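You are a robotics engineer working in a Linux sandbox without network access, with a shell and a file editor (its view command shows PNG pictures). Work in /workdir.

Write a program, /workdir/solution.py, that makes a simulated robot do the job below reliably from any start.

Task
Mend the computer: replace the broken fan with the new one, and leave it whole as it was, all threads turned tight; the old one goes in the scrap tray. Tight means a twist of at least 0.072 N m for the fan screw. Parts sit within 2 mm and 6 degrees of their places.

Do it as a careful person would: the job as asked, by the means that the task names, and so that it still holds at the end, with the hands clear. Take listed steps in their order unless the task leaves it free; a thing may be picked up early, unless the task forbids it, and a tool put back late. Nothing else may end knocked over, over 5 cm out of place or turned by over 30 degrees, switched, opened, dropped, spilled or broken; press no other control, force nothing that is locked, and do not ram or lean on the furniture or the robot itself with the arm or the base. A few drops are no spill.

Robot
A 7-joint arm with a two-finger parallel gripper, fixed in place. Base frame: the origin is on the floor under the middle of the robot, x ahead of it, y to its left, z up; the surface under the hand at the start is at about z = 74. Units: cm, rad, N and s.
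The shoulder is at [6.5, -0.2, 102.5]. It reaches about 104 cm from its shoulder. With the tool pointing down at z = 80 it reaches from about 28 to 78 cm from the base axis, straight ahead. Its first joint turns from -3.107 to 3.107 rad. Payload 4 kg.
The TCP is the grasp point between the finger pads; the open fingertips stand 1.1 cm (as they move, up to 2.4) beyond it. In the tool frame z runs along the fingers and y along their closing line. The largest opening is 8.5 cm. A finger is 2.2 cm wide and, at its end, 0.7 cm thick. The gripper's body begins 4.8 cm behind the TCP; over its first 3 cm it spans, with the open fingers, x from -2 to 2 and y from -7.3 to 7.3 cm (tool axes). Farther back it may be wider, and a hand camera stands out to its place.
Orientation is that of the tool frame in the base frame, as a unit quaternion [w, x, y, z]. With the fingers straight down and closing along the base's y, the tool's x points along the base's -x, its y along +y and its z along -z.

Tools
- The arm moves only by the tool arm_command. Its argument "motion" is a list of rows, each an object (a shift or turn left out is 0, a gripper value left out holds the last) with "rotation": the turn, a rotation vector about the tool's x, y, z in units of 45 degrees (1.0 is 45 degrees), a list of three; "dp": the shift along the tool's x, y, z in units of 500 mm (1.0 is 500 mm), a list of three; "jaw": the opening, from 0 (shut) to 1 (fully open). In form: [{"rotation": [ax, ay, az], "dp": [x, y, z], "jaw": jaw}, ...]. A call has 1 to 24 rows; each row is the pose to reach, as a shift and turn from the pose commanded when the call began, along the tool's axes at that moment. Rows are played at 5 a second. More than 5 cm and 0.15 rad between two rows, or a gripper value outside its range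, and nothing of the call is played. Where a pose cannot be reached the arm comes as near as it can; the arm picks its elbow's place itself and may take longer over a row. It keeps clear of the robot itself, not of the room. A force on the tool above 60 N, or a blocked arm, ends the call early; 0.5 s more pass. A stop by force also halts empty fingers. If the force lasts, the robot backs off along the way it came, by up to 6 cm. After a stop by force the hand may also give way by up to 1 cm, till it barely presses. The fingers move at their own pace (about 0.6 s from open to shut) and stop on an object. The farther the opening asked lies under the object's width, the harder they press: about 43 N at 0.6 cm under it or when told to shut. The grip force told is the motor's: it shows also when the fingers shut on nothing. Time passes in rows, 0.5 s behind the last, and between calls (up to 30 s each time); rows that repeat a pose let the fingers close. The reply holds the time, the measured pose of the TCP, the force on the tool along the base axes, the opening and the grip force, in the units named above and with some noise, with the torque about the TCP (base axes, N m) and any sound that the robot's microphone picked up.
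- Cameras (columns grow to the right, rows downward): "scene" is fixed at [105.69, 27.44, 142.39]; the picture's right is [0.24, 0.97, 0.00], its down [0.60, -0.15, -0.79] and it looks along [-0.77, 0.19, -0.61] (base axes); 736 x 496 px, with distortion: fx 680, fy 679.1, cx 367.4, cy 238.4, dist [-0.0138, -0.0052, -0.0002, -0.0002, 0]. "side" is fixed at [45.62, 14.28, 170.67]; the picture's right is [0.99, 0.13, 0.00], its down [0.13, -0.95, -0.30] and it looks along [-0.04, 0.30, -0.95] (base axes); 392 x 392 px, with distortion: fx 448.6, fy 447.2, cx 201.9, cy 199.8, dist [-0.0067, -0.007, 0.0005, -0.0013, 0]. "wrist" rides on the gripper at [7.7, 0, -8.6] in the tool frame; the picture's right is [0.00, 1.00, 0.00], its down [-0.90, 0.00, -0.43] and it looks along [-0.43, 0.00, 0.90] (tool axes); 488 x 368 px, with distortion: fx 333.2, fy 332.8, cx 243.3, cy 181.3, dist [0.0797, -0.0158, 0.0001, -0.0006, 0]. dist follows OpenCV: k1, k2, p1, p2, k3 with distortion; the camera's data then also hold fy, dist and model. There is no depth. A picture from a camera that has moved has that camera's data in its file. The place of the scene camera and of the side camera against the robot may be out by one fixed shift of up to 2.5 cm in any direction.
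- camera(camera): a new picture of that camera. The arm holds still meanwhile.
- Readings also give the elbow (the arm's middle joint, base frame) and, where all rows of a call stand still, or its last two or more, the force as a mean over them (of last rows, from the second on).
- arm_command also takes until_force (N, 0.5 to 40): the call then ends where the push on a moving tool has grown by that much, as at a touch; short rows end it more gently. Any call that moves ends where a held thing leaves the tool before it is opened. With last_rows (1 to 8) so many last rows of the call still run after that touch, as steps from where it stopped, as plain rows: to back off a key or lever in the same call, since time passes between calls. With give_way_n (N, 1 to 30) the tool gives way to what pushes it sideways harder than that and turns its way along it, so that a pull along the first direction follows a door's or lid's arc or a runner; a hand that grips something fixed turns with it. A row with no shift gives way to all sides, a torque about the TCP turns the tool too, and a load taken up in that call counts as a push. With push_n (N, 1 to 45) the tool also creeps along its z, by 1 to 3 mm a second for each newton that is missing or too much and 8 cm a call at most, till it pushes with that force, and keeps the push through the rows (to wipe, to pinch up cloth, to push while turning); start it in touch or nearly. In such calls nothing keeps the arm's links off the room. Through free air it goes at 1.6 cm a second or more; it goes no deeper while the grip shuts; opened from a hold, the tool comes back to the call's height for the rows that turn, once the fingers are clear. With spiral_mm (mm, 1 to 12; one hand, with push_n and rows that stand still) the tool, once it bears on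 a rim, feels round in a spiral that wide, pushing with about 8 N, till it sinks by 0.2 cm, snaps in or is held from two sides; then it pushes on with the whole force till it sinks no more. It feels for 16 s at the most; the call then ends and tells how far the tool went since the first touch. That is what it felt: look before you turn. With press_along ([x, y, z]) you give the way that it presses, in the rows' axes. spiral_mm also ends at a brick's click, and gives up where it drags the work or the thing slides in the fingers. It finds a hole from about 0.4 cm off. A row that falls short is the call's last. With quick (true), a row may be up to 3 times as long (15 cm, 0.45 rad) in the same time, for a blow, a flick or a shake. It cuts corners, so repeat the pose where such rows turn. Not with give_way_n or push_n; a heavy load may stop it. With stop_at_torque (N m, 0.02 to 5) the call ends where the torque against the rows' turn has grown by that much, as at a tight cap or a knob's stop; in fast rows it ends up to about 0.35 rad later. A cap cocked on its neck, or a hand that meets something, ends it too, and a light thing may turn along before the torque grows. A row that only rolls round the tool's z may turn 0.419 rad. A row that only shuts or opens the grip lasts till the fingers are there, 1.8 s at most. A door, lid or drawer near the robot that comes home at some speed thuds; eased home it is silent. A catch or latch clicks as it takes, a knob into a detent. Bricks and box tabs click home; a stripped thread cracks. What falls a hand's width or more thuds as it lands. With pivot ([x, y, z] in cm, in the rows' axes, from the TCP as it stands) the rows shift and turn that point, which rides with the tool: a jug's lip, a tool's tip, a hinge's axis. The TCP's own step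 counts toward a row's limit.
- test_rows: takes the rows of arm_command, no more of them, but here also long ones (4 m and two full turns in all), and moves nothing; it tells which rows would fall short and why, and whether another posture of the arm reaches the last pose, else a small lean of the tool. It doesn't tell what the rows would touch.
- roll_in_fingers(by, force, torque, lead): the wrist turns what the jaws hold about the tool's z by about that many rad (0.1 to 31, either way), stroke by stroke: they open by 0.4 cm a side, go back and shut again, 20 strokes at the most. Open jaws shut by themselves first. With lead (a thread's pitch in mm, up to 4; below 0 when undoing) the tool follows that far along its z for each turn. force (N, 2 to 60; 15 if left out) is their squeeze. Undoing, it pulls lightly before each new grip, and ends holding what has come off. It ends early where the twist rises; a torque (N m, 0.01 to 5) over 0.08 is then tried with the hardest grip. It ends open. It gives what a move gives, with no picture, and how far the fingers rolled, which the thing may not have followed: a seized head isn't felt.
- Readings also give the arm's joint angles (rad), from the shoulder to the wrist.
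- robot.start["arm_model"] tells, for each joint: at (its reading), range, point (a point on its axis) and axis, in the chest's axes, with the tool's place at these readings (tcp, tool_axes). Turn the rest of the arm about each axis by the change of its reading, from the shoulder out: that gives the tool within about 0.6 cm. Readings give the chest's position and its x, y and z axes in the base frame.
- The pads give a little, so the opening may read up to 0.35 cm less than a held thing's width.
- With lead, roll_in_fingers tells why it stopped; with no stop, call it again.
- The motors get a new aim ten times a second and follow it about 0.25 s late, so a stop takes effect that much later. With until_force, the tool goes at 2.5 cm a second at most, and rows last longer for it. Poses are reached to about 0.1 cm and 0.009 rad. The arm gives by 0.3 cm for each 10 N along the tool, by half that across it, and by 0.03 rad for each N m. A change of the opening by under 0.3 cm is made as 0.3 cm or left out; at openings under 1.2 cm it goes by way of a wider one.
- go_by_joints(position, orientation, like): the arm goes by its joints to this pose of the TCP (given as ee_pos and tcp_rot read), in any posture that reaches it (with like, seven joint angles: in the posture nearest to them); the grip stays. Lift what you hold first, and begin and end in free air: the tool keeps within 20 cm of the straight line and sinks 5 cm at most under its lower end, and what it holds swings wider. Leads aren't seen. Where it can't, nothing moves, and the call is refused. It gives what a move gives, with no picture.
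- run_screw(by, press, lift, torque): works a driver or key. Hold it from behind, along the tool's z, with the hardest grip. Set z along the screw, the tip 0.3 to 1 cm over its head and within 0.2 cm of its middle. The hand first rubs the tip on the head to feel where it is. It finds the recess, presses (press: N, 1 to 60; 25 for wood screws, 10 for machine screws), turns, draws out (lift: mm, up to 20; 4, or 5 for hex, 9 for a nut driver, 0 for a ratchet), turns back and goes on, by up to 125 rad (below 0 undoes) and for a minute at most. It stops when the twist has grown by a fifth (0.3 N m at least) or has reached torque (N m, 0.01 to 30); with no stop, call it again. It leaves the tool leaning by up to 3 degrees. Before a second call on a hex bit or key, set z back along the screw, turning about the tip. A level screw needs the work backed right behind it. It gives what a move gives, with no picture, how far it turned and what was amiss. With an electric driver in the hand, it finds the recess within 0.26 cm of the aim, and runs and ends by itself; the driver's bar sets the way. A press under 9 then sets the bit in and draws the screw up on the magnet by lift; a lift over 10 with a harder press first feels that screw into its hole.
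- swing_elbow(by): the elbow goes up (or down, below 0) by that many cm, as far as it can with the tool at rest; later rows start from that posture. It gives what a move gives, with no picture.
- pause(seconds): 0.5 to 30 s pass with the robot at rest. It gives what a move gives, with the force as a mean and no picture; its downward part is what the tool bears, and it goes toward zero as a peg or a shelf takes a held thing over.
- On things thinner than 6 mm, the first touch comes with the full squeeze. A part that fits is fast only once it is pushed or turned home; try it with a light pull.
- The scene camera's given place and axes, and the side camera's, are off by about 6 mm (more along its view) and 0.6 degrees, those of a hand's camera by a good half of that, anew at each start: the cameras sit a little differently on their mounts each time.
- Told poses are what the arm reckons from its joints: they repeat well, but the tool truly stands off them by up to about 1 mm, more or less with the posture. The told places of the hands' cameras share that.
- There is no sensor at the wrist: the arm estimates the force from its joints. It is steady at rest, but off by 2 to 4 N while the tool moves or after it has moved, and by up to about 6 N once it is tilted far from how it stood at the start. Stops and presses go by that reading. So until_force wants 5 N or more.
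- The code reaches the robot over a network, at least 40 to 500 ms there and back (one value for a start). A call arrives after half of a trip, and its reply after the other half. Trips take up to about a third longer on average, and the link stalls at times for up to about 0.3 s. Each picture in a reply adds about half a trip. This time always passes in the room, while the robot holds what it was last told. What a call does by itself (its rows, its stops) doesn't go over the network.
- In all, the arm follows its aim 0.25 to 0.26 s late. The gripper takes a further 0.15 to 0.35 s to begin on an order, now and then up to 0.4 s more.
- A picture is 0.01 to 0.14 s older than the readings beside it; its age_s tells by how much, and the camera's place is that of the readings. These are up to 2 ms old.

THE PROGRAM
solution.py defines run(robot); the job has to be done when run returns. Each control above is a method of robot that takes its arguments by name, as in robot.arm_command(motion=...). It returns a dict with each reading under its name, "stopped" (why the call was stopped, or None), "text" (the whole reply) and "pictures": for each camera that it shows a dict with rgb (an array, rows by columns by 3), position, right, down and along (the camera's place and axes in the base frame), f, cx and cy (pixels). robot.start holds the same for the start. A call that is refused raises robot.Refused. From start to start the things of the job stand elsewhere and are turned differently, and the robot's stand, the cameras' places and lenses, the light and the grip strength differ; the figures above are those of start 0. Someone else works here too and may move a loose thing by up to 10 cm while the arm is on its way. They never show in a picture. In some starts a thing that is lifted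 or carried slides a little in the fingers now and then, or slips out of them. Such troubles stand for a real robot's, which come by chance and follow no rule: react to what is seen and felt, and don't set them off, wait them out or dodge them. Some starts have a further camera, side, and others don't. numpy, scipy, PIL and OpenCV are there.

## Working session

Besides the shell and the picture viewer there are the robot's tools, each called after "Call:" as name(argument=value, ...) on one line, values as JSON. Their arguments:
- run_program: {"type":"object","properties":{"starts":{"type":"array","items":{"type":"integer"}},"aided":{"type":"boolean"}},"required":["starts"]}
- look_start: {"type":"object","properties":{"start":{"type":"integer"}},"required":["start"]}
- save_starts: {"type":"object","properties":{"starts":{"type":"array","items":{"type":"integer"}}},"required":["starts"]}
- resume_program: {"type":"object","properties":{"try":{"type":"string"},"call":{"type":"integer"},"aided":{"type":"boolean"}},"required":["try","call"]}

Start 0 reads:
time: 0.0
ee_pos: [19.81, 41.51, 103.4]
tcp_rot: [0.0, 0.0, 1.0, 0.0]
contact_force: [0.0, 0.0, 0.0]
moment: [0.0, 0.0, 0.0]
finger_gap: 8.53
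finger_force: 0.1
joint angles: [1.23, 0.323, -0.023, 1.506, 0.007, 1.312, 1.888]
elbow: [11.0, 12.4, 142.4]
chest position: [0.01, -0.01, 102.5]
chest axes: [[1.0, 0.0, 0.0], [0.0, 1.0, 0.0], [0.0, 0.0, 1.0]]
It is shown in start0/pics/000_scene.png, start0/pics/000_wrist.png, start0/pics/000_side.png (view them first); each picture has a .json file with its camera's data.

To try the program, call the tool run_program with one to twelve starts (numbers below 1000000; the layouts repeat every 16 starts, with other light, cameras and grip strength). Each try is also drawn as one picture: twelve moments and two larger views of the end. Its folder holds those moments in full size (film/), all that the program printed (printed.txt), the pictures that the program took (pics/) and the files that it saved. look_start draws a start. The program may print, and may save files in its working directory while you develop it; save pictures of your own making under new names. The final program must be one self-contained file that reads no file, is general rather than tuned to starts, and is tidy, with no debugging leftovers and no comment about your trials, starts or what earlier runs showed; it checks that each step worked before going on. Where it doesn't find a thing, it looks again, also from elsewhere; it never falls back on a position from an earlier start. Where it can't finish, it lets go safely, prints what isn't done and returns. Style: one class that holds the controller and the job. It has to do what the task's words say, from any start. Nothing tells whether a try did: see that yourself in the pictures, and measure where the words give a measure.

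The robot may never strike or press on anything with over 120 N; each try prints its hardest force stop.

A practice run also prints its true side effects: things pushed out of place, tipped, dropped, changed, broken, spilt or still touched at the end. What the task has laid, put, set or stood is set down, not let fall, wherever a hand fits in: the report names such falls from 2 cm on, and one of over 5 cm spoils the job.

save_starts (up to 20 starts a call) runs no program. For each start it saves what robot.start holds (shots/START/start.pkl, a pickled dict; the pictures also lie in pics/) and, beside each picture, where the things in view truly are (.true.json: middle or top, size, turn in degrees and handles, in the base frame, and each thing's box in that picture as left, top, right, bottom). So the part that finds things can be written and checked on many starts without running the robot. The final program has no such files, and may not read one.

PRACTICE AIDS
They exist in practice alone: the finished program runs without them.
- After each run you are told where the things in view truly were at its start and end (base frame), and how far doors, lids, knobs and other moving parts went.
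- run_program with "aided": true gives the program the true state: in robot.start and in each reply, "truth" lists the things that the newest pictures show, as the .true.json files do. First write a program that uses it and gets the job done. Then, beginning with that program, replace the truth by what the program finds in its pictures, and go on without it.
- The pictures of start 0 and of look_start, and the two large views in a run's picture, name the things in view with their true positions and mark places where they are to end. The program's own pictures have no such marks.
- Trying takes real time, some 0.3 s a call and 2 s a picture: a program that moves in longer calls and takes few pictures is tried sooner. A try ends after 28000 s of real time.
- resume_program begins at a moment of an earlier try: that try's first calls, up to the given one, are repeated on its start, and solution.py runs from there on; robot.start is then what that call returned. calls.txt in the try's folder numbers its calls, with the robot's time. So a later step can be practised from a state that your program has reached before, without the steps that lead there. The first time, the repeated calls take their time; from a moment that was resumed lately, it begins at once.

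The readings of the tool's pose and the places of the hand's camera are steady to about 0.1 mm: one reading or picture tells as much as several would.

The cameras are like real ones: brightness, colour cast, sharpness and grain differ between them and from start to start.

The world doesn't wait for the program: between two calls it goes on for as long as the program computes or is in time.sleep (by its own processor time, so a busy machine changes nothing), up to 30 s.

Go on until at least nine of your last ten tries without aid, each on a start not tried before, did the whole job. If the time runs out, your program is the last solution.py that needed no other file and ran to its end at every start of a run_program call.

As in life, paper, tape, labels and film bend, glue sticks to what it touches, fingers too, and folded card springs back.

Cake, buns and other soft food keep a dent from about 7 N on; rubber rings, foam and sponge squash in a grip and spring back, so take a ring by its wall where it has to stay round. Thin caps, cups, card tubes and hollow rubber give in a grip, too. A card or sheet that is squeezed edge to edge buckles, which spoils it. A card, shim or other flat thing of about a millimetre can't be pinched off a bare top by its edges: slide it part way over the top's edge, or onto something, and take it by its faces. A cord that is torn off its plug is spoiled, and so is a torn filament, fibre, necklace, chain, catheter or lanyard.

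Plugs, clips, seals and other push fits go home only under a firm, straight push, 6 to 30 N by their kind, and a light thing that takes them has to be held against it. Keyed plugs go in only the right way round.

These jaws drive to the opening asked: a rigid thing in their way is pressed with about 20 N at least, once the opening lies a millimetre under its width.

```bash
cd /workdir; ls -laR . | head -50; for f in start0/pics/*.json; do echo $f; cat $f; echo; done; nproc; free -g; python3 -c "import sys, cv2, scipy, numpy; print(sys.version, cv2.__version__, scipy.__version__, numpy.__version__)"
```

```text
.:
total 16
drwxr-xr-x  4 agent agent 4096 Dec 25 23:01 .
drwxr-xr-x 22 root  root  4096 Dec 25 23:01 ..
drwxr-xr-x  2 agent agent 4096 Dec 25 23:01 pics
drwxr-xr-x  3 agent agent 4096 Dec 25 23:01 start0

./pics:
total 8
drwxr-xr-x 2 agent agent 4096 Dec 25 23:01 .
drwxr-xr-x 4 agent agent 4096 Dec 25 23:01 ..

./start0:
total 12
drwxr-xr-x 3 agent agent 4096 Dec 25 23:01 .
drwxr-xr-x 4 agent agent 4096 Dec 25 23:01 ..
drwxr-xr-x 2 agent agent 4096 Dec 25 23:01 pics

./start0/pics:
total 948
drwxr-xr-x 2 agent agent   4096 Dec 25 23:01 .
drwxr-xr-x 3 agent agent   4096 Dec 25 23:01 ..
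-rw-r--r-- 1 agent agent    277 Jan  1  1970 000_scene.json
-rw-r--r-- 1 agent agent 526184 Jan  1  1970 000_scene.png
-rw-r--r-- 1 agent agent    274 Jan  1  1970 000_side.json
-rw-r--r-- 1 agent agent 204550 Jan  1  1970 000_side.png
-rw-r--r-- 1 agent agent    266 Jan  1  1970 000_wrist.json
-rw-r--r-- 1 agent agent 213893 Jan  1  1970 000_wrist.png
start0/pics/000_scene.json
{"position": [105.69, 27.44, 142.39], "right": [0.2415, 0.9704, 0.0], "down": [0.5953, -0.1481, -0.7897], "along": [-0.7664, 0.1907, -0.6134], "f": 680.0, "cx": 367.4, "cy": 238.4, "fy": 679.1, "dist": [-0.0138, -0.0052, -0.0002, -0.0002, 0], "model": "radial", "age_s": 0.108}
start0/pics/000_side.json
{"position": [45.62, 14.28, 170.67], "right": [0.9909, 0.1348, 0.0], "down": [0.1287, -0.9459, -0.2978], "along": [-0.0401, 0.2951, -0.9546], "f": 448.6, "cx": 201.9, "cy": 199.8, "fy": 447.2, "dist": [-0.0067, -0.007, 0.0005, -0.0013, 0], "model": "radial", "age_s": 0.098}
start0/pics/000_wrist.json
{"position": [12.17, 41.41, 112.0], "right": [0.0008, 1.0, 0.0008], "down": [0.9029, -0.001, 0.43], "along": [0.43, 0.0004, -0.9029], "f": 333.2, "cx": 243.3, "cy": 181.3, "fy": 332.8, "dist": [0.0797, -0.0158, 0.0001, -0.0006, 0], "model": "radial", "age_s": 0.038}
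2
               total        used        free      shared  buff/cache   available
Mem:               3           0           3           0           0           3
Swap:              0           0           0
3.13.15 (main, Aug  5 2026, 12:25:43) [GCC 15.3.0] 4.12.0 1.16.1 2.3.5
```

View /workdir/start0/pics/000_scene.png

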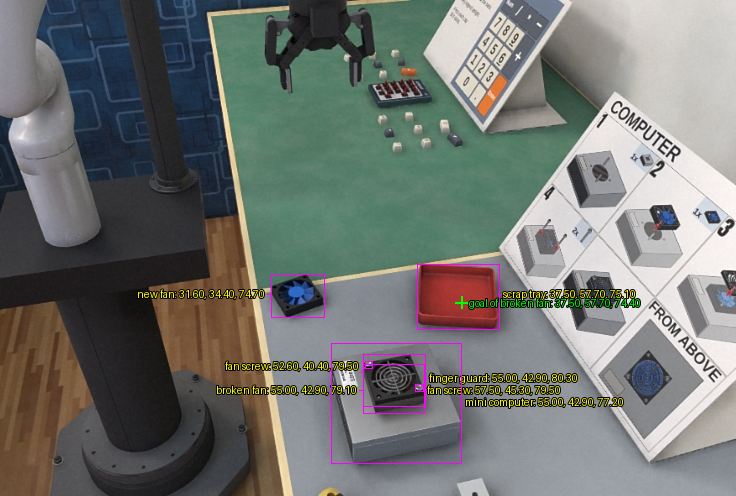

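View /workdir/start0/pics/000_wrist.png

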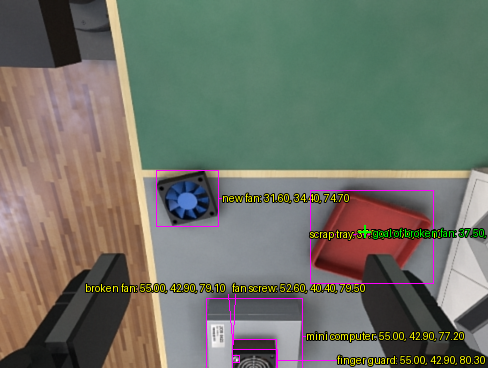

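View /workdir/start0/pics/000_side.png

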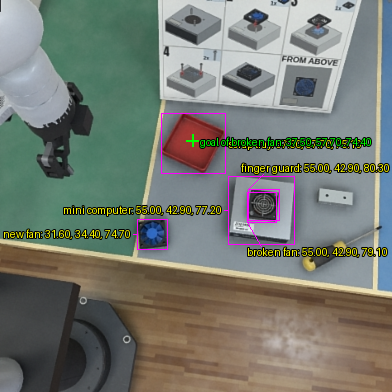

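Call:
save_starts(starts=[0,1,2,3,4,5,6,7,8,9,10,11,12,13,14,15])

```text
shots/0: start.pkl, pics/000_scene.true.json, pics/000_wrist.true.json, pics/000_side.true.json
shots/1: start.pkl, pics/000_scene.true.json, pics/000_wrist.true.json, pics/000_side.true.json
shots/2: start.pkl, pics/000_scene.true.json, pics/000_wrist.true.json, pics/000_side.true.json
shots/3: start.pkl, pics/000_scene.true.json, pics/000_wrist.true.json, pics/000_side.true.json
shots/4: start.pkl, pics/000_scene.true.json, pics/000_wrist.true.json, pics/000_side.true.json
shots/5: start.pkl, pics/000_scene.true.json, pics/000_wrist.true.json, pics/000_side.true.json
shots/6: start.pkl, pics/000_scene.true.json, pics/000_wrist.true.json, pics/000_side.true.json
shots/7: start.pkl, pics/000_scene.true.json, pics/000_wrist.true.json, pics/000_side.true.json
shots/8: start.pkl, pics/000_scene.true.json, pics/000_wrist.true.json, pics/000_side.true.json
shots/9: start.pkl, pics/000_scene.true.json, pics/000_wrist.true.json, pics/000_side.true.json
shots/10: start.pkl, pics/000_scene.true.json, pics/000_wrist.true.json, pics/000_side.true.json
shots/11: start.pkl, pics/000_scene.true.json, pics/000_wrist.true.json, pics/000_side.true.json
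shots/12: start.pkl, pics/000_scene.true.json, pics/000_wrist.true.json, pics/000_side.true.json
shots/13: start.pkl, pics/000_scene.true.json, pics/000_wrist.true.json, pics/000_side.true.json
shots/14: start.pkl, pics/000_scene.true.json, pics/000_wrist.true.json, pics/000_side.true.json
shots/15: start.pkl, pics/000_scene.true.json, pics/000_wrist.true.json, pics/000_side.true.json
```

```bash
cd /workdir; ls shots/0 shots/0/pics; cat shots/0/pics/000_side.true.json; echo; python3 -c "
import pickle
d=pickle.load(open('shots/0/start.pkl','rb'))
for k,v in d.items():
    if k=='pictures':
        for c,p in v.items():
            print(c,{kk:(vv if kk!='rgb' else vv.shape) for kk,vv in p.items()})
    else: print(k,':',v)
"
```

```text
shots/0:
pics
start.pkl

shots/0/pics:
000_scene.json
000_scene.png
000_scene.true.json
000_side.json
000_side.png
000_side.true.json
000_wrist.json
000_wrist.png
000_wrist.true.json
{"time_s": 0.0, "things": [{"name": "new fan", "centre": [31.6, 34.4, 74.7], "size": [6.0, 6.0, 1.5], "yaw": -76.0, "tilt": 0, "foot_top_z": [74.0, 75.5], "box": [137, 219, 167, 249]}, {"name": "finger guard", "centre": [55.0, 42.9, 80.3], "size": [6.0, 6.0, 0.8], "yaw": 0.0, "tilt": 0, "foot_top_z": [79.9, 80.7], "box": [248, 189, 279, 220]}, {"name": "fan screw", "centre": [52.6, 40.4, 79.5], "size": [0.9, 0.9, 3.1], "yaw": 0.0, "tilt": 0, "foot_top_z": [78.0, 81.1]}, {"name": "fan screw", "centre": [57.5, 45.3, 79.5], "size": [0.9, 0.9, 3.1], "yaw": 0.0, "tilt": 0, "foot_top_z": [78.0, 81.1]}, {"name": "broken fan", "centre": [55.0, 42.9, 79.1], "size": [6.0, 6.0, 1.5], "yaw": 0.0, "tilt": 0, "foot_top_z": [78.4, 79.9], "box": [247, 192, 276, 222]}, {"name": "scrap tray", "top": [37.5, 57.7, 74.4], "size": [10.6, 10.6], "yaw": -18.0}, {"name": "scrap tray",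 "centre": [37.5, 57.7, 75.1], "size": [11.5, 11.5, 2.2], "yaw": -18.0, "tilt": 0, "foot_top_z": [74.0, 76.2], "box": [161, 113, 225, 173]}, {"name": "mini computer", "centre": [55.0, 42.9, 77.2], "size": [13.0, 13.0, 6.5], "yaw": 0.0, "tilt": 0, "foot_top_z": [74.0, 80.5], "box": [228, 176, 294, 244]}]}
stopped : None
text : time: 0.0
ee_pos: [19.81, 41.51, 103.4]
tcp_rot: [0.0, 0.0, 1.0, 0.0]
contact_force: [0.0, 0.0, 0.0]
moment: [0.0, 0.0, 0.0]
finger_gap: 8.53
finger_force: 0.1
joint angles: [1.23, 0.323, -0.023, 1.506, 0.007, 1.312, 1.888]
elbow: [11.0, 12.4, 142.4]
chest position: [0.01, -0.01, 102.5]
chest axes: [[1.0, 0.0, 0.0], [0.0, 1.0, 0.0], [0.0, 0.0, 1.0]]
time : 0.0
ee_pos : [19.81, 41.51, 103.4]
tcp_rot : [0.0, 0.0, 1.0, 0.0]
contact_force : [0.0, 0.0, 0.0]
moment : [0.0, 0.0, 0.0]
finger_gap : 8.53
finger_force : 0.1
joint angles : [1.23, 0.323, -0.023, 1.506, 0.007, 1.312, 1.888]
elbow : [11.0, 12.4, 142.4]
chest position : [0.01, -0.01, 102.5]
chest axes : [[1.0, 0.0, 0.0], [0.0, 1.0, 0.0], [0.0, 0.0, 1.0]]
scene {'position': array([105.69,  27.44, 142.39]), 'right': array([0.2415, 0.9704, 0.    ]), 'down': array([ 0.5953, -0.1481, -0.7897]), 'along': array([-0.7664,  0.1907, -0.6134]), 'f': 680.0, 'cx': 367.4, 'cy': 238.4, 'fy': 679.1, 'dist': array([-0.0138, -0.0052, -0.0002, -0.0002,  0.    ]), 'model': 'radial', 'age_s': 0.108, 'rgb': (496, 736, 3)}
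wrist {'position': array([ 12.17,  41.41, 112.  ]), 'right': array([8.e-04, 1.e+00, 8.e-04]), 'down': array([ 0.9029, -0.001 ,  0.43  ]), 'along': array([ 4.300e-01,  4.000e-04, -9.029e-01]), 'f': 333.2, 'cx': 243.3, 'cy': 181.3, 'fy': 332.8, 'dist': array([ 0.0797, -0.0158,  0.0001, -0.0006,  0.    ]), 'model': 'radial', 'age_s': 0.038, 'rgb': (368, 488, 3)}
side {'position': array([ 45.62,  14.28, 170.67]), 'right': array([0.9909, 0.1348, 0.    ]), 'down': array([ 0.1287, -0.9459, -0.2978]), 'along': array([-0.0401,  0.2951, -0.9546]), 'f': 448.6, 'cx': 201.9, 'cy': 199.8, 'fy': 447.2, 'dist': array([-0.0067, -0.007 ,  0.0005, -0.0013,  0.    ]), 'model': 'radial', 'age_s': 0.098, 'rgb': (392, 392, 3)}
arm_model : {'at': [1.22976, 0.32323, -0.02339, 1.50622, 0.0075, 1.31196, 1.88775], 'range': [[-3.05433, 3.05433], [-2.19911, 2.19911], [-3.05433, 3.05433], [0.03491, 2.53073], [-3.05433, 3.05433], [-2.04204, 2.04204], [-3.05433, 3.05433]], 'point': [[6.0, 0.0, -12.84], [6.51, -0.18, 0.0], [9.34, 5.9, 19.95], [10.97, 12.4, 39.9], [16.65, 31.75, 34.58], [19.82, 41.48, 31.87], [19.8, 41.49, 15.12]], 'axis': [[0.0, 0.0, 1.0], [-0.9424, 0.3345, 0.0], [-0.1062, -0.2993, -0.9482], [-0.9495, 0.3135, 0.0074], [-0.3013, -0.9186, 0.2557], [-0.9502, 0.3118, 0.0002], [0.0001, -0.0004, 1.0]], 'slides': [False, False, False, False, False, False, False], 'tcp': [19.8, 41.5, 0.92], 'tool_axes': [[-1.0, 0.0001, 0.0001], [0.0001, 1.0, 0.0004], [-0.0001, 0.0004, -1.0]]}
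```

```bash
cd /workdir; python3 -c "
import pickle, json, glob
for s in range(16):
    d=pickle.load(open(f'shots/{s}/start.pkl','rb'))
    print('---',s,d['ee_pos'],d['tcp_rot'],d['chest position'] if 'chest position' in d else '', {c:(p['rgb'].shape,p['position'],round(p['f'])) for c,p in d['pictures'].items()})
    seen={}
    for f in glob.glob(f'shots/{s}/pics/*.true.json'):
        t=json.load(open(f))
        for o in (t if isinstance(t,list) else t.get('things',t)):
            seen[json.dumps({k:v for k,v in o.items() if k!='box'})]=1
    for k in sorted(seen): print('   ',k)
"
```

```text
--- 0 [19.81, 41.51, 103.4] [0.0, 0.0, 1.0, 0.0] [0.01, -0.01, 102.5] {'scene': ((496, 736, 3), array([105.69,  27.44, 142.39]), 680), 'wrist': ((368, 488, 3), array([ 12.17,  41.41, 112.  ]), 333), 'side': ((392, 392, 3), array([ 45.62,  14.28, 170.67]), 449)}
    {"name": "broken fan", "centre": [55.0, 42.9, 79.1], "size": [6.0, 6.0, 1.5], "yaw": 0.0, "tilt": 0, "foot_top_z": [78.4, 79.9]}
    {"name": "fan screw", "centre": [52.6, 40.4, 79.5], "size": [0.9, 0.9, 3.1], "yaw": 0.0, "tilt": 0, "foot_top_z": [78.0, 81.1]}
    {"name": "fan screw", "centre": [57.5, 45.3, 79.5], "size": [0.9, 0.9, 3.1], "yaw": 0.0, "tilt": 0, "foot_top_z": [78.0, 81.1]}
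    {"name": "finger guard", "centre": [55.0, 42.9, 80.3], "size": [6.0, 6.0, 0.8], "yaw": 0.0, "tilt": 0, "foot_top_z": [79.9, 80.7]}
    {"name": "mini computer", "centre": [55.0, 42.9, 77.2], "size": [13.0, 13.0, 6.5], "yaw": 0.0, "tilt": 0, "foot_top_z": [74.0, 80.5]}
    {"name": "new fan", "centre": [31.6, 34.4, 74.7], "size": [6.0, 6.0, 1.5], "yaw": -76.0, "tilt": 0, "foot_top_z": [74.0, 75.5]}
    {"name": "scrap tray", "centre": [37.5, 57.7, 75.1], "size": [11.5, 11.5, 2.2], "yaw": -18.0, "tilt": 0, "foot_top_z": [74.0, 76.2]}
    {"name": "scrap tray", "top": [37.5, 57.7, 74.4], "size": [10.6, 10.6], "yaw": -18.0}
--- 1 [9.75, 44.96, 100.88] [0.001, -0.001, 1.0, 0.0] [-0.01, 0.0, 102.48] {'scene': ((496, 736, 3), array([ 77.58,   3.67, 142.76]), 681), 'wrist': ((368, 488, 3), array([  2.14,  44.95, 109.49]), 333), 'side': ((392, 392, 3), array([ 15.52,  25.94, 168.05]), 468)}
    {"name": "broken fan", "centre": [45.0, 47.9, 79.1], "size": [6.0, 6.0, 1.5], "yaw": 0.0, "tilt": 0, "foot_top_z": [78.4, 79.9]}
    {"name": "fan screw", "centre": [42.6, 45.4, 79.5], "size": [0.9, 0.9, 3.1], "yaw": 0.0, "tilt": 0, "foot_top_z": [78.0, 81.1]}
    {"name": "fan screw", "centre": [47.5, 50.3, 79.5], "size": [0.9, 0.9, 3.1], "yaw": 0.0, "tilt": 0, "foot_top_z": [78.0, 81.1]}
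    {"name": "finger guard", "centre": [45.0, 47.9, 80.3], "size": [6.0, 6.0, 0.8], "yaw": 0.0, "tilt": 0, "foot_top_z": [79.9, 80.7]}
    {"name": "mini computer", "centre": [45.0, 47.9, 77.2], "size": [13.0, 13.0, 6.5], "yaw": 0.0, "tilt": 0, "foot_top_z": [74.0, 80.5]}
    {"name": "new fan", "centre": [23.9, 44.5, 74.7], "size": [6.0, 6.0, 1.5], "yaw": -155.0, "tilt": 0, "foot_top_z": [74.0, 75.5]}
    {"name": "scrap tray", "centre": [39.0, 62.6, 75.1], "size": [11.5, 11.5, 2.2], "yaw": 0.0, "tilt": 0, "foot_top_z": [74.0, 76.2]}
    {"name": "scrap tray", "top": [39.0, 62.6, 74.4], "size": [10.6, 10.6], "yaw": 0.0}
--- 2 [32.84, 32.98, 106.92] [0.0, 0.0, 1.0, 0.0] [-0.0, 0.0, 102.49] {'scene': ((496, 736, 3), array([ 69.61,   2.47, 142.22]), 681), 'wrist': ((368, 488, 3), array([ 25.24,  33.05, 115.54]), 333), 'side': ((392, 392, 3), array([ -7.97,  48.54, 192.06]), 529)}
    {"name": "broken fan", "centre": [40.0, 37.9, 79.1], "size": [6.0, 6.0, 1.5], "yaw": 0.0, "tilt": 0, "foot_top_z": [78.4, 79.9]}
    {"name": "fan screw", "centre": [37.6, 35.4, 79.5], "size": [0.9, 0.9, 3.1], "yaw": 0.0, "tilt": 0, "foot_top_z": [78.0, 81.1]}
    {"name": "fan screw", "centre": [42.5, 40.3, 79.5], "size": [0.9, 0.9, 3.1], "yaw": 0.0, "tilt": 0, "foot_top_z": [78.0, 81.1]}
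    {"name": "finger guard", "centre": [40.0, 37.9, 80.3], "size": [6.0, 6.0, 0.8], "yaw": 0.0, "tilt": 0, "foot_top_z": [79.9, 80.7]}
    {"name": "leaflet", "centre": [32.0, 60.9, 87.3], "size": [42.0, 19.3, 26.5], "yaw": -5.0, "tilt": 0, "foot_top_z": [74.0, 100.5]}
    {"name": "mini computer", "centre": [40.0, 37.9, 77.2], "size": [13.0, 13.0, 6.5], "yaw": 0.0, "tilt": 0, "foot_top_z": [74.0, 80.5]}
    {"name": "new fan", "centre": [27.7, 36.4, 74.7], "size": [6.0, 6.0, 1.5], "yaw": -85.0, "tilt": 0, "foot_top_z": [74.0, 75.5]}
    {"name": "scrap tray", "centre": [14.2, 39.8, 75.1], "size": [11.5, 11.5, 2.2], "yaw": 175.0, "tilt": 0, "foot_top_z": [74.0, 76.2]}
    {"name": "scrap tray", "top": [14.2, 39.8, 74.4], "size": [10.6, 10.6], "yaw": 175.0}
    {"name": "yellow cross screwdriver", "centre": [56.5, 32.5, 75.5], "size": [20.4, 3.4, 3.1], "yaw": 31.0, "tilt": 0, "foot_top_z": [74.0, 77.1], "handles": [[51.7, 29.6, 75.5]]}
--- 3 [43.49, 12.97, 101.8] [0.001, 0.0, 1.0, 0.001] [-0.01, 0.0, 102.49] {'scene': ((496, 736, 3), array([106.04,  -3.83, 174.87]), 681), 'wrist': ((368, 488, 3), array([ 35.72,  12.94, 110.37]), 333), 'side': ((392, 392, 3), array([ 46.55,  36.32, 170.69]), 396)}
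    {"name": "broken fan", "centre": [40.0, 37.9, 79.1], "size": [6.0, 6.0, 1.5], "yaw": 0.0, "tilt": 0, "foot_top_z": [78.4, 79.9]}
    {"name": "fan screw", "centre": [42.5, 40.3, 79.5], "size": [0.9, 0.9, 3.1], "yaw": 0.0, "tilt": 0, "foot_top_z": [78.0, 81.1]}
    {"name": "finger guard", "centre": [40.0, 37.9, 80.3], "size": [6.0, 6.0, 0.8], "yaw": 0.0, "tilt": 0, "foot_top_z": [79.9, 80.7]}
    {"name": "mini computer", "centre": [40.0, 37.9, 77.2], "size": [13.0, 13.0, 6.5], "yaw": 0.0, "tilt": 0, "foot_top_z": [74.0, 80.5]}
    {"name": "new fan", "centre": [27.0, 31.4, 74.7], "size": [6.0, 6.0, 1.5], "yaw": -58.0, "tilt": 0, "foot_top_z": [74.0, 75.5]}
    {"name": "scrap tray", "top": [13.7, 35.8, 74.4], "size": [10.6, 10.6], "yaw": 177.0}
    {"name": "yellow cross screwdriver", "centre": [56.9, 32.2, 75.5], "size": [20.4, 3.4, 3.1], "yaw": 31.0, "tilt": 0, "foot_top_z": [74.0, 77.1], "handles": [[52.0, 29.3, 75.5]]}
--- 4 [15.57, 34.25, 108.97] [0.001, 0.0, 1.0, 0.0] [0.01, 0.01, 102.48] {'scene': ((496, 736, 3), array([ 93.38,   7.59, 180.89]), 681), 'wrist': ((368, 488, 3), array([  7.82,  34.3 , 117.57]), 333), 'side': ((392, 392, 3), array([ 32.9 ,   1.83, 196.43]), 529)}
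    {"name": "broken fan", "centre": [50.0, 42.9, 79.1], "size": [6.0, 6.0, 1.5], "yaw": 0.0, "tilt": 0, "foot_top_z": [78.4, 79.9]}
    {"name": "fan screw", "centre": [47.6, 40.4, 79.5], "size": [0.9, 0.9, 3.1], "yaw": 0.0, "tilt": 0, "foot_top_z": [78.0, 81.1]}
    {"name": "fan screw", "centre": [52.5, 45.3, 79.5], "size": [0.9, 0.9, 3.1], "yaw": 0.0, "tilt": 0, "foot_top_z": [78.0, 81.1]}
    {"name": "finger guard", "centre": [50.0, 42.9, 80.3], "size": [6.0, 6.0, 0.8], "yaw": 0.0, "tilt": 0, "foot_top_z": [79.9, 80.7]}
    {"name": "new fan", "centre": [25.6, 40.8, 74.7], "size": [6.0, 6.0, 1.5], "yaw": -90.0, "tilt": 0, "foot_top_z": [74.0, 75.5]}
    {"name": "scrap tray", "centre": [33.2, 52.7, 75.1], "size": [11.5, 11.5, 2.2], "yaw": 19.0, "tilt": 0, "foot_top_z": [74.0, 76.2]}
    {"name": "scrap tray", "top": [33.2, 52.7, 74.4], "size": [10.6, 10.6], "yaw": 19.0}
--- 5 [47.55, 15.83, 104.91] [0.001, 0.0, 1.0, 0.0] [-0.02, 0.0, 102.48] {'scene': ((496, 736, 3), array([ 92.19,  26.63, 142.66]), 681), 'wrist': ((368, 488, 3), array([ 39.79,  15.82, 113.54]), 333), 'side': ((392, 392, 3), array([ 31.48,  25.99, 167.57]), 529)}
    {"name": "broken fan", "centre": [45.0, 42.9, 79.1], "size": [6.0, 6.0, 1.5], "yaw": 0.0, "tilt": 0, "foot_top_z": [78.4, 79.9]}
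    {"name": "fan screw", "centre": [42.6, 40.4, 79.5], "size": [0.9, 0.9, 3.1], "yaw": 0.0, "tilt": 0, "foot_top_z": [78.0, 81.1]}
    {"name": "fan screw", "centre": [47.5, 45.3, 79.5], "size": [0.9, 0.9, 3.1], "yaw": 0.0, "tilt": 0, "foot_top_z": [78.0, 81.1]}
    {"name": "finger guard", "centre": [45.0, 42.9, 80.3], "size": [6.0, 6.0, 0.8], "yaw": 0.0, "tilt": 0, "foot_top_z": [79.9, 80.7]}
    {"name": "mini computer", "centre": [45.0, 42.9, 77.2], "size": [13.0, 13.0, 6.5], "yaw": 0.0, "tilt": 0, "foot_top_z": [74.0, 80.5]}
    {"name": "new fan", "centre": [19.1, 50.9, 74.7], "size": [6.0, 6.0, 1.5], "yaw": -85.0, "tilt": 0, "foot_top_z": [74.0, 75.5]}
    {"name": "scrap tray", "top": [30.3, 54.6, 74.4], "size": [10.6, 10.6], "yaw": -7.0}
    {"name": "yellow cross screwdriver", "centre": [61.3, 38.2, 75.5], "size": [20.4, 3.4, 3.1], "yaw": 31.0, "tilt": 0, "foot_top_z": [74.0, 77.1], "handles": [[56.5, 35.3, 75.5]]}
--- 6 [46.03, 0.53, 102.8] [0.001, 0.0, 1.0, 0.0] [0.01, 0.01, 102.49] {'scene': ((496, 736, 3), array([ 82.02,   6.22, 152.92]), 681), 'wrist': ((368, 488, 3), array([ 38.24,   0.48, 111.4 ]), 333), 'side': ((392, 392, 3), array([ 29.24,  32.45, 171.49]), 489)}
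    {"name": "broken fan", "centre": [45.0, 37.9, 79.1], "size": [6.0, 6.0, 1.5], "yaw": 0.0, "tilt": 0, "foot_top_z": [78.4, 79.9]}
    {"name": "fan screw", "centre": [42.6, 35.4, 79.5], "size": [0.9, 0.9, 3.1], "yaw": 0.0, "tilt": 0, "foot_top_z": [78.0, 81.1]}
    {"name": "fan screw", "centre": [47.5, 40.3, 79.5], "size": [0.9, 0.9, 3.1], "yaw": 0.0, "tilt": 0, "foot_top_z": [78.0, 81.1]}
    {"name": "finger guard", "centre": [45.0, 37.9, 80.3], "size": [6.0, 6.0, 0.8], "yaw": 0.0, "tilt": 0, "foot_top_z": [79.9, 80.7]}
    {"name": "new fan", "centre": [33.1, 40.0, 74.7], "size": [6.0, 6.0, 1.5], "yaw": 107.0, "tilt": 0, "foot_top_z": [74.0, 75.5]}
    {"name": "scrap tray", "top": [19.8, 42.7, 74.4], "size": [10.6, 10.6], "yaw": 91.0}
    {"name": "yellow cross screwdriver", "centre": [62.6, 32.9, 75.5], "size": [20.4, 3.4, 3.1], "yaw": 32.0, "tilt": 0, "foot_top_z": [74.0, 77.1], "handles": [[57.8, 29.9, 75.5]]}
--- 7 [45.88, 3.24, 109.51] [0.0, 0.001, 1.0, 0.001] [-0.0, 0.01, 102.47] {'scene': ((496, 736, 3), array([111.94,  26.01, 144.79]), 621), 'wrist': ((368, 488, 3), array([ 38.22,   3.33, 118.1 ]), 333), 'side': ((392, 392, 3), array([ 59.49,  15.03, 208.09]), 529)}
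    {"name": "broken fan", "centre": [55.0, 42.9, 79.1], "size": [6.0, 6.0, 1.5], "yaw": 0.0, "tilt": 0, "foot_top_z": [78.4, 79.9]}
    {"name": "fan screw", "centre": [52.6, 40.4, 79.5], "size": [0.9, 0.9, 3.1], "yaw": 0.0, "tilt": 0, "foot_top_z": [78.0, 81.1]}
    {"name": "fan screw", "centre": [57.5, 45.3, 79.5], "size": [0.9, 0.9, 3.1], "yaw": 0.0, "tilt": 0, "foot_top_z": [78.0, 81.1]}
    {"name": "finger guard", "centre": [55.0, 42.9, 80.3], "size": [6.0, 6.0, 0.8], "yaw": 0.0, "tilt": 0, "foot_top_z": [79.9, 80.7]}
    {"name": "new fan", "centre": [33.1, 38.4, 74.7], "size": [6.0, 6.0, 1.5], "yaw": -80.0, "tilt": 0, "foot_top_z": [74.0, 75.5]}
    {"name": "scrap tray", "top": [37.3, 50.6, 74.4], "size": [10.6, 10.6], "yaw": -18.0}
--- 8 [32.89, 32.15, 109.23] [0.0, 0.0, 1.0, 0.0] [0.01, -0.02, 102.47] {'scene': ((496, 736, 3), array([118.85,  30.62, 140.19]), 681), 'wrist': ((368, 488, 3), array([ 25.2 ,  32.22, 117.83]), 333), 'side': ((392, 392, 3), array([ 59.47,  15.43, 170.18]), 450)}
    {"name": "broken fan", "centre": [50.0, 52.9, 79.1], "size": [6.0, 6.0, 1.5], "yaw": 0.0, "tilt": 0, "foot_top_z": [78.4, 79.9]}
    {"name": "fan screw", "centre": [47.6, 50.4, 79.5], "size": [0.9, 0.9, 3.1], "yaw": 0.0, "tilt": 0, "foot_top_z": [78.0, 81.1]}
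    {"name": "fan screw", "centre": [52.5, 55.3, 79.5], "size": [0.9, 0.9, 3.1], "yaw": 0.0, "tilt": 0, "foot_top_z": [78.0, 81.1]}
    {"name": "finger guard", "centre": [50.0, 52.9, 80.3], "size": [6.0, 6.0, 0.8], "yaw": 0.0, "tilt": 0, "foot_top_z": [79.9, 80.7]}
    {"name": "mini computer", "centre": [50.0, 52.9, 77.2], "size": [13.0, 13.0, 6.5], "yaw": 0.0, "tilt": 0, "foot_top_z": [74.0, 80.5]}
    {"name": "new fan", "centre": [26.6, 44.3, 74.7], "size": [6.0, 6.0, 1.5], "yaw": 38.0, "tilt": 0, "foot_top_z": [74.0, 75.5]}
    {"name": "scrap tray", "top": [28.8, 64.0, 74.4], "size": [10.6, 10.6], "yaw": -5.0}
--- 9 [45.75, 4.75, 106.83] [0.0, 0.0, 1.0, 0.0] [0.03, -0.0, 102.48] {'scene': ((496, 736, 3), array([ 95.55,  25.32, 153.99]), 636), 'wrist': ((368, 488, 3), array([ 38.17,   4.78, 115.42]), 333), 'side': ((392, 392, 3), array([ 27.27,  20.49, 170.73]), 403)}
    {"name": "broken fan", "centre": [50.0, 42.9, 79.1], "size": [6.0, 6.0, 1.5], "yaw": 0.0, "tilt": 0, "foot_top_z": [78.4, 79.9]}
    {"name": "fan screw", "centre": [47.6, 40.4, 79.5], "size": [0.9, 0.9, 3.1], "yaw": 0.0, "tilt": 0, "foot_top_z": [78.0, 81.1]}
    {"name": "fan screw", "centre": [52.5, 45.3, 79.5], "size": [0.9, 0.9, 3.1], "yaw": 0.0, "tilt": 0, "foot_top_z": [78.0, 81.1]}
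    {"name": "finger guard", "centre": [50.0, 42.9, 80.3], "size": [6.0, 6.0, 0.8], "yaw": 0.0, "tilt": 0, "foot_top_z": [79.9, 80.7]}
    {"name": "new fan", "centre": [29.5, 37.2, 74.7], "size": [6.0, 6.0, 1.5], "yaw": -95.0, "tilt": 0, "foot_top_z": [74.0, 75.5]}
    {"name": "scrap tray", "top": [29.3, 52.0, 74.4], "size": [10.6, 10.6], "yaw": -6.0}
--- 10 [42.78, 27.05, 109.73] [0.0, 0.0, 1.0, 0.0] [-0.0, -0.01, 102.48] {'scene': ((496, 736, 3), array([109.53,  17.71, 138.11]), 667), 'wrist': ((368, 488, 3), array([ 35.01,  27.07, 118.34]), 333), 'side': ((392, 392, 3), array([ 34.23,  48.56, 174.31]), 378)}
    {"name": "broken fan", "centre": [45.0, 37.9, 79.1], "size": [6.0, 6.0, 1.5], "yaw": 0.0, "tilt": 0, "foot_top_z": [78.4, 79.9]}
    {"name": "fan screw", "centre": [42.6, 35.4, 79.5], "size": [0.9, 0.9, 3.1], "yaw": 0.0, "tilt": 0, "foot_top_z": [78.0, 81.1]}
    {"name": "fan screw", "centre": [47.5, 40.3, 79.5], "size": [0.9, 0.9, 3.1], "yaw": 0.0, "tilt": 0, "foot_top_z": [78.0, 81.1]}
    {"name": "finger guard", "centre": [45.0, 37.9, 80.3], "size": [6.0, 6.0, 0.8], "yaw": 0.0, "tilt": 0, "foot_top_z": [79.9, 80.7]}
    {"name": "mini computer", "centre": [45.0, 37.9, 77.2], "size": [13.0, 13.0, 6.5], "yaw": 0.0, "tilt": 0, "foot_top_z": [74.0, 80.5]}
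    {"name": "new fan", "centre": [30.4, 29.8, 74.7], "size": [6.0, 6.0, 1.5], "yaw": 25.0, "tilt": 0, "foot_top_z": [74.0, 75.5]}
    {"name": "scrap tray", "centre": [25.4, 47.5, 75.1], "size": [11.5, 11.5, 2.2], "yaw": -82.0, "tilt": 0, "foot_top_z": [74.0, 76.2]}
    {"name": "scrap tray", "top": [25.4, 47.5, 74.4], "size": [10.6, 10.6], "yaw": -82.0}
    {"name": "yellow cross screwdriver", "centre": [61.4, 32.8, 75.5], "size": [20.4, 3.4, 3.1], "yaw": 28.0, "tilt": 0, "foot_top_z": [74.0, 77.1], "handles": [[56.4, 30.1, 75.5]]}
--- 11 [13.12, 35.27, 109.16] [0.0, 0.0, 1.0, 0.0] [-0.01, -0.0, 102.48] {'scene': ((496, 736, 3), array([ 60.81,   4.66, 152.18]), 681), 'wrist': ((368, 488, 3), array([  5.53,  35.24, 117.73]), 333), 'side': ((392, 392, 3), array([ 24.03,  17.58, 201.73]), 529)}
    {"name": "broken fan", "centre": [40.0, 47.9, 79.1], "size": [6.0, 6.0, 1.5], "yaw": 0.0, "tilt": 0, "foot_top_z": [78.4, 79.9]}
    {"name": "fan screw", "centre": [37.6, 45.4, 79.5], "size": [0.9, 0.9, 3.1], "yaw": 0.0, "tilt": 0, "foot_top_z": [78.0, 81.1]}
    {"name": "fan screw", "centre": [42.5, 50.3, 79.5], "size": [0.9, 0.9, 3.1], "yaw": 0.0, "tilt": 0, "foot_top_z": [78.0, 81.1]}
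    {"name": "finger guard", "centre": [40.0, 47.9, 80.3], "size": [6.0, 6.0, 0.8], "yaw": 0.0, "tilt": 0, "foot_top_z": [79.9, 80.7]}
    {"name": "mini computer", "centre": [40.0, 47.9, 77.2], "size": [13.0, 13.0, 6.5], "yaw": 0.0, "tilt": 0, "foot_top_z": [74.0, 80.5]}
    {"name": "new fan", "centre": [26.5, 38.2, 74.7], "size": [6.0, 6.0, 1.5], "yaw": 108.0, "tilt": 0, "foot_top_z": [74.0, 75.5]}
    {"name": "scrap tray", "centre": [24.0, 56.5, 75.1], "size": [11.5, 11.5, 2.2], "yaw": -24.0, "tilt": 0, "foot_top_z": [74.0, 76.2]}
    {"name": "scrap tray", "top": [24.0, 56.5, 74.4], "size": [10.6, 10.6], "yaw": -24.0}
--- 12 [10.42, 44.8, 105.67] [0.0, -0.001, 1.0, 0.001] [0.01, 0.02, 102.47] {'scene': ((496, 736, 3), array([111.14,  27.42, 133.96]), 681), 'wrist': ((368, 488, 3), array([  2.69,  44.72, 114.3 ]), 333), 'side': ((392, 392, 3), array([ 59.76,  16.71, 171.32]), 414)}
    {"name": "broken fan", "centre": [45.0, 42.9, 79.1], "size": [6.0, 6.0, 1.5], "yaw": 0.0, "tilt": 0, "foot_top_z": [78.4, 79.9]}
    {"name": "fan screw", "centre": [42.6, 40.4, 79.5], "size": [0.9, 0.9, 3.1], "yaw": 0.0, "tilt": 0, "foot_top_z": [78.0, 81.1]}
    {"name": "fan screw", "centre": [47.5, 45.3, 79.5], "size": [0.9, 0.9, 3.1], "yaw": 0.0, "tilt": 0, "foot_top_z": [78.0, 81.1]}
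    {"name": "finger guard", "centre": [45.0, 42.9, 80.3], "size": [6.0, 6.0, 0.8], "yaw": 0.0, "tilt": 0, "foot_top_z": [79.9, 80.7]}
    {"name": "new fan", "centre": [25.0, 35.6, 74.7], "size": [6.0, 6.0, 1.5], "yaw": 178.0, "tilt": 0, "foot_top_z": [74.0, 75.5]}
    {"name": "scrap tray", "centre": [26.0, 51.5, 75.1], "size": [11.5, 11.5, 2.2], "yaw": -27.0, "tilt": 0, "foot_top_z": [74.0, 76.2]}
    {"name": "scrap tray", "top": [26.0, 51.5, 74.4], "size": [10.6, 10.6], "yaw": -27.0}
--- 13 [22.37, 40.15, 106.44] [0.0, -0.001, 1.0, 0.0] [0.0, 0.01, 102.49] {'scene': ((496, 736, 3), array([117.84,  31.38, 141.43]), 610), 'wrist': ((368, 488, 3), array([ 14.61,  40.14, 115.03]), 333), 'side': ((392, 392, 3), array([ 56.1 ,  11.89, 170.59]), 402)}
    {"name": "broken fan", "centre": [55.0, 47.9, 79.1], "size": [6.0, 6.0, 1.5], "yaw": 0.0, "tilt": 0, "foot_top_z": [78.4, 79.9]}
    {"name": "fan screw", "centre": [52.6, 45.4, 79.5], "size": [0.9, 0.9, 3.1], "yaw": 0.0, "tilt": 0, "foot_top_z": [78.0, 81.1]}
    {"name": "fan screw", "centre": [57.5, 50.3, 79.5], "size": [0.9, 0.9, 3.1], "yaw": 0.0, "tilt": 0, "foot_top_z": [78.0, 81.1]}
    {"name": "finger guard", "centre": [55.0, 47.9, 80.3], "size": [6.0, 6.0, 0.8], "yaw": 0.0, "tilt": 0, "foot_top_z": [79.9, 80.7]}
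    {"name": "new fan", "centre": [39.6, 40.0, 74.7], "size": [6.0, 6.0, 1.5], "yaw": -134.0, "tilt": 0, "foot_top_z": [74.0, 75.5]}
    {"name": "scrap tray", "centre": [36.2, 52.5, 75.1], "size": [11.5, 11.5, 2.2], "yaw": 82.0, "tilt": 0, "foot_top_z": [74.0, 76.2]}
    {"name": "scrap tray", "top": [36.2, 52.5, 74.4], "size": [10.6, 10.6], "yaw": 82.0}
--- 14 [35.87, 27.5, 109.37] [0.0, 0.0, 1.0, 0.0] [-0.01, 0.01, 102.48] {'scene': ((496, 736, 3), array([110.58,  42.17, 130.99]), 681), 'wrist': ((368, 488, 3), array([ 28.17,  27.57, 118.01]), 333), 'side': ((392, 392, 3), array([ 61.85,  18.63, 167.01]), 404)}
    {"name": "broken fan", "centre": [45.0, 37.9, 79.1], "size": [6.0, 6.0, 1.5], "yaw": 0.0, "tilt": 0, "foot_top_z": [78.4, 79.9]}
    {"name": "fan screw", "centre": [42.6, 35.4, 79.5], "size": [0.9, 0.9, 3.1], "yaw": 0.0, "tilt": 0, "foot_top_z": [78.0, 81.1]}
    {"name": "fan screw", "centre": [47.5, 40.3, 79.5], "size": [0.9, 0.9, 3.1], "yaw": 0.0, "tilt": 0, "foot_top_z": [78.0, 81.1]}
    {"name": "finger guard", "centre": [45.0, 37.9, 80.3], "size": [6.0, 6.0, 0.8], "yaw": 0.0, "tilt": 0, "foot_top_z": [79.9, 80.7]}
    {"name": "mini computer", "centre": [45.0, 37.9, 77.2], "size": [13.0, 13.0, 6.5], "yaw": 0.0, "tilt": 0, "foot_top_z": [74.0, 80.5]}
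    {"name": "new fan", "centre": [27.6, 33.3, 74.7], "size": [6.0, 6.0, 1.5], "yaw": 21.0, "tilt": 0, "foot_top_z": [74.0, 75.5]}
    {"name": "scrap tray", "centre": [28.3, 46.7, 75.1], "size": [11.5, 11.5, 2.2], "yaw": -13.0, "tilt": 0, "foot_top_z": [74.0, 76.2]}
    {"name": "scrap tray", "top": [28.3, 46.7, 74.4], "size": [10.6, 10.6], "yaw": -13.0}
--- 15 [46.01, 28.91, 107.04] [0.0, 0.0, 1.0, 0.0] [0.01, -0.0, 102.48] {'scene': ((496, 736, 3), array([101.35,  32.66, 143.4 ]), 681), 'wrist': ((368, 488, 3), array([ 38.35,  28.82, 115.63]), 333), 'side': ((392, 392, 3), array([ 49.36,  59.28, 170.34]), 371)}
    {"name": "broken fan", "centre": [45.0, 37.9, 79.1], "size": [6.0, 6.0, 1.5], "yaw": 0.0, "tilt": 0, "foot_top_z": [78.4, 79.9]}
    {"name": "fan screw", "centre": [42.6, 35.4, 79.5], "size": [0.9, 0.9, 3.1], "yaw": 0.0, "tilt": 0, "foot_top_z": [78.0, 81.1]}
    {"name": "fan screw", "centre": [47.5, 40.3, 79.5], "size": [0.9, 0.9, 3.1], "yaw": 0.0, "tilt": 0, "foot_top_z": [78.0, 81.1]}
    {"name": "finger guard", "centre": [45.0, 37.9, 80.3], "size": [6.0, 6.0, 0.8], "yaw": 0.0, "tilt": 0, "foot_top_z": [79.9, 80.7]}
    {"name": "mini computer", "centre": [45.0, 37.9, 77.2], "size": [13.0, 13.0, 6.5], "yaw": 0.0, "tilt": 0, "foot_top_z": [74.0, 80.5]}
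    {"name": "new fan", "centre": [23.5, 30.4, 74.7], "size": [6.0, 6.0, 1.5], "yaw": -105.0, "tilt": 0, "foot_top_z": [74.0, 75.5]}
    {"name": "scrap tray", "centre": [24.4, 43.6, 75.1], "size": [11.5, 11.5, 2.2], "yaw": 7.0, "tilt": 0, "foot_top_z": [74.0, 76.2]}
    {"name": "scrap tray", "top": [24.4, 43.6, 74.4], "size": [10.6, 10.6], "yaw": 7.0}
    {"name": "yellow cross screwdriver", "centre": [66.2, 40.2, 75.5], "size": [20.4, 3.4, 3.1], "yaw": 14.0, "tilt": 0, "foot_top_z": [74.0, 77.1], "handles": [[60.7, 38.9, 75.5]]}
```

```bash
cd /workdir; mkdir -p tmp; python3 -c "
import pickle, cv2, numpy as np
for cam,(w,h),cols in (('scene',(490,330),4),('side',(392,392),4)):
    ims=[]
    for s in range(16):
        d=pickle.load(open(f'shots/{s}/start.pkl','rb'))
        im=cv2.resize(d['pictures'][cam]['rgb'][:,:,::-1].copy(),(w,h),interpolation=cv2.INTER_AREA)
        cv2.putText(im,str(s),(5,25),0,0.9,(0,0,255),2)
        ims.append(im)
    cv2.imwrite(f'tmp/all_{cam}.png',np.vstack([np.hstack(ims[i:i+cols]) for i in range(0,16,cols)]))
"
```

```text
(no output)
```

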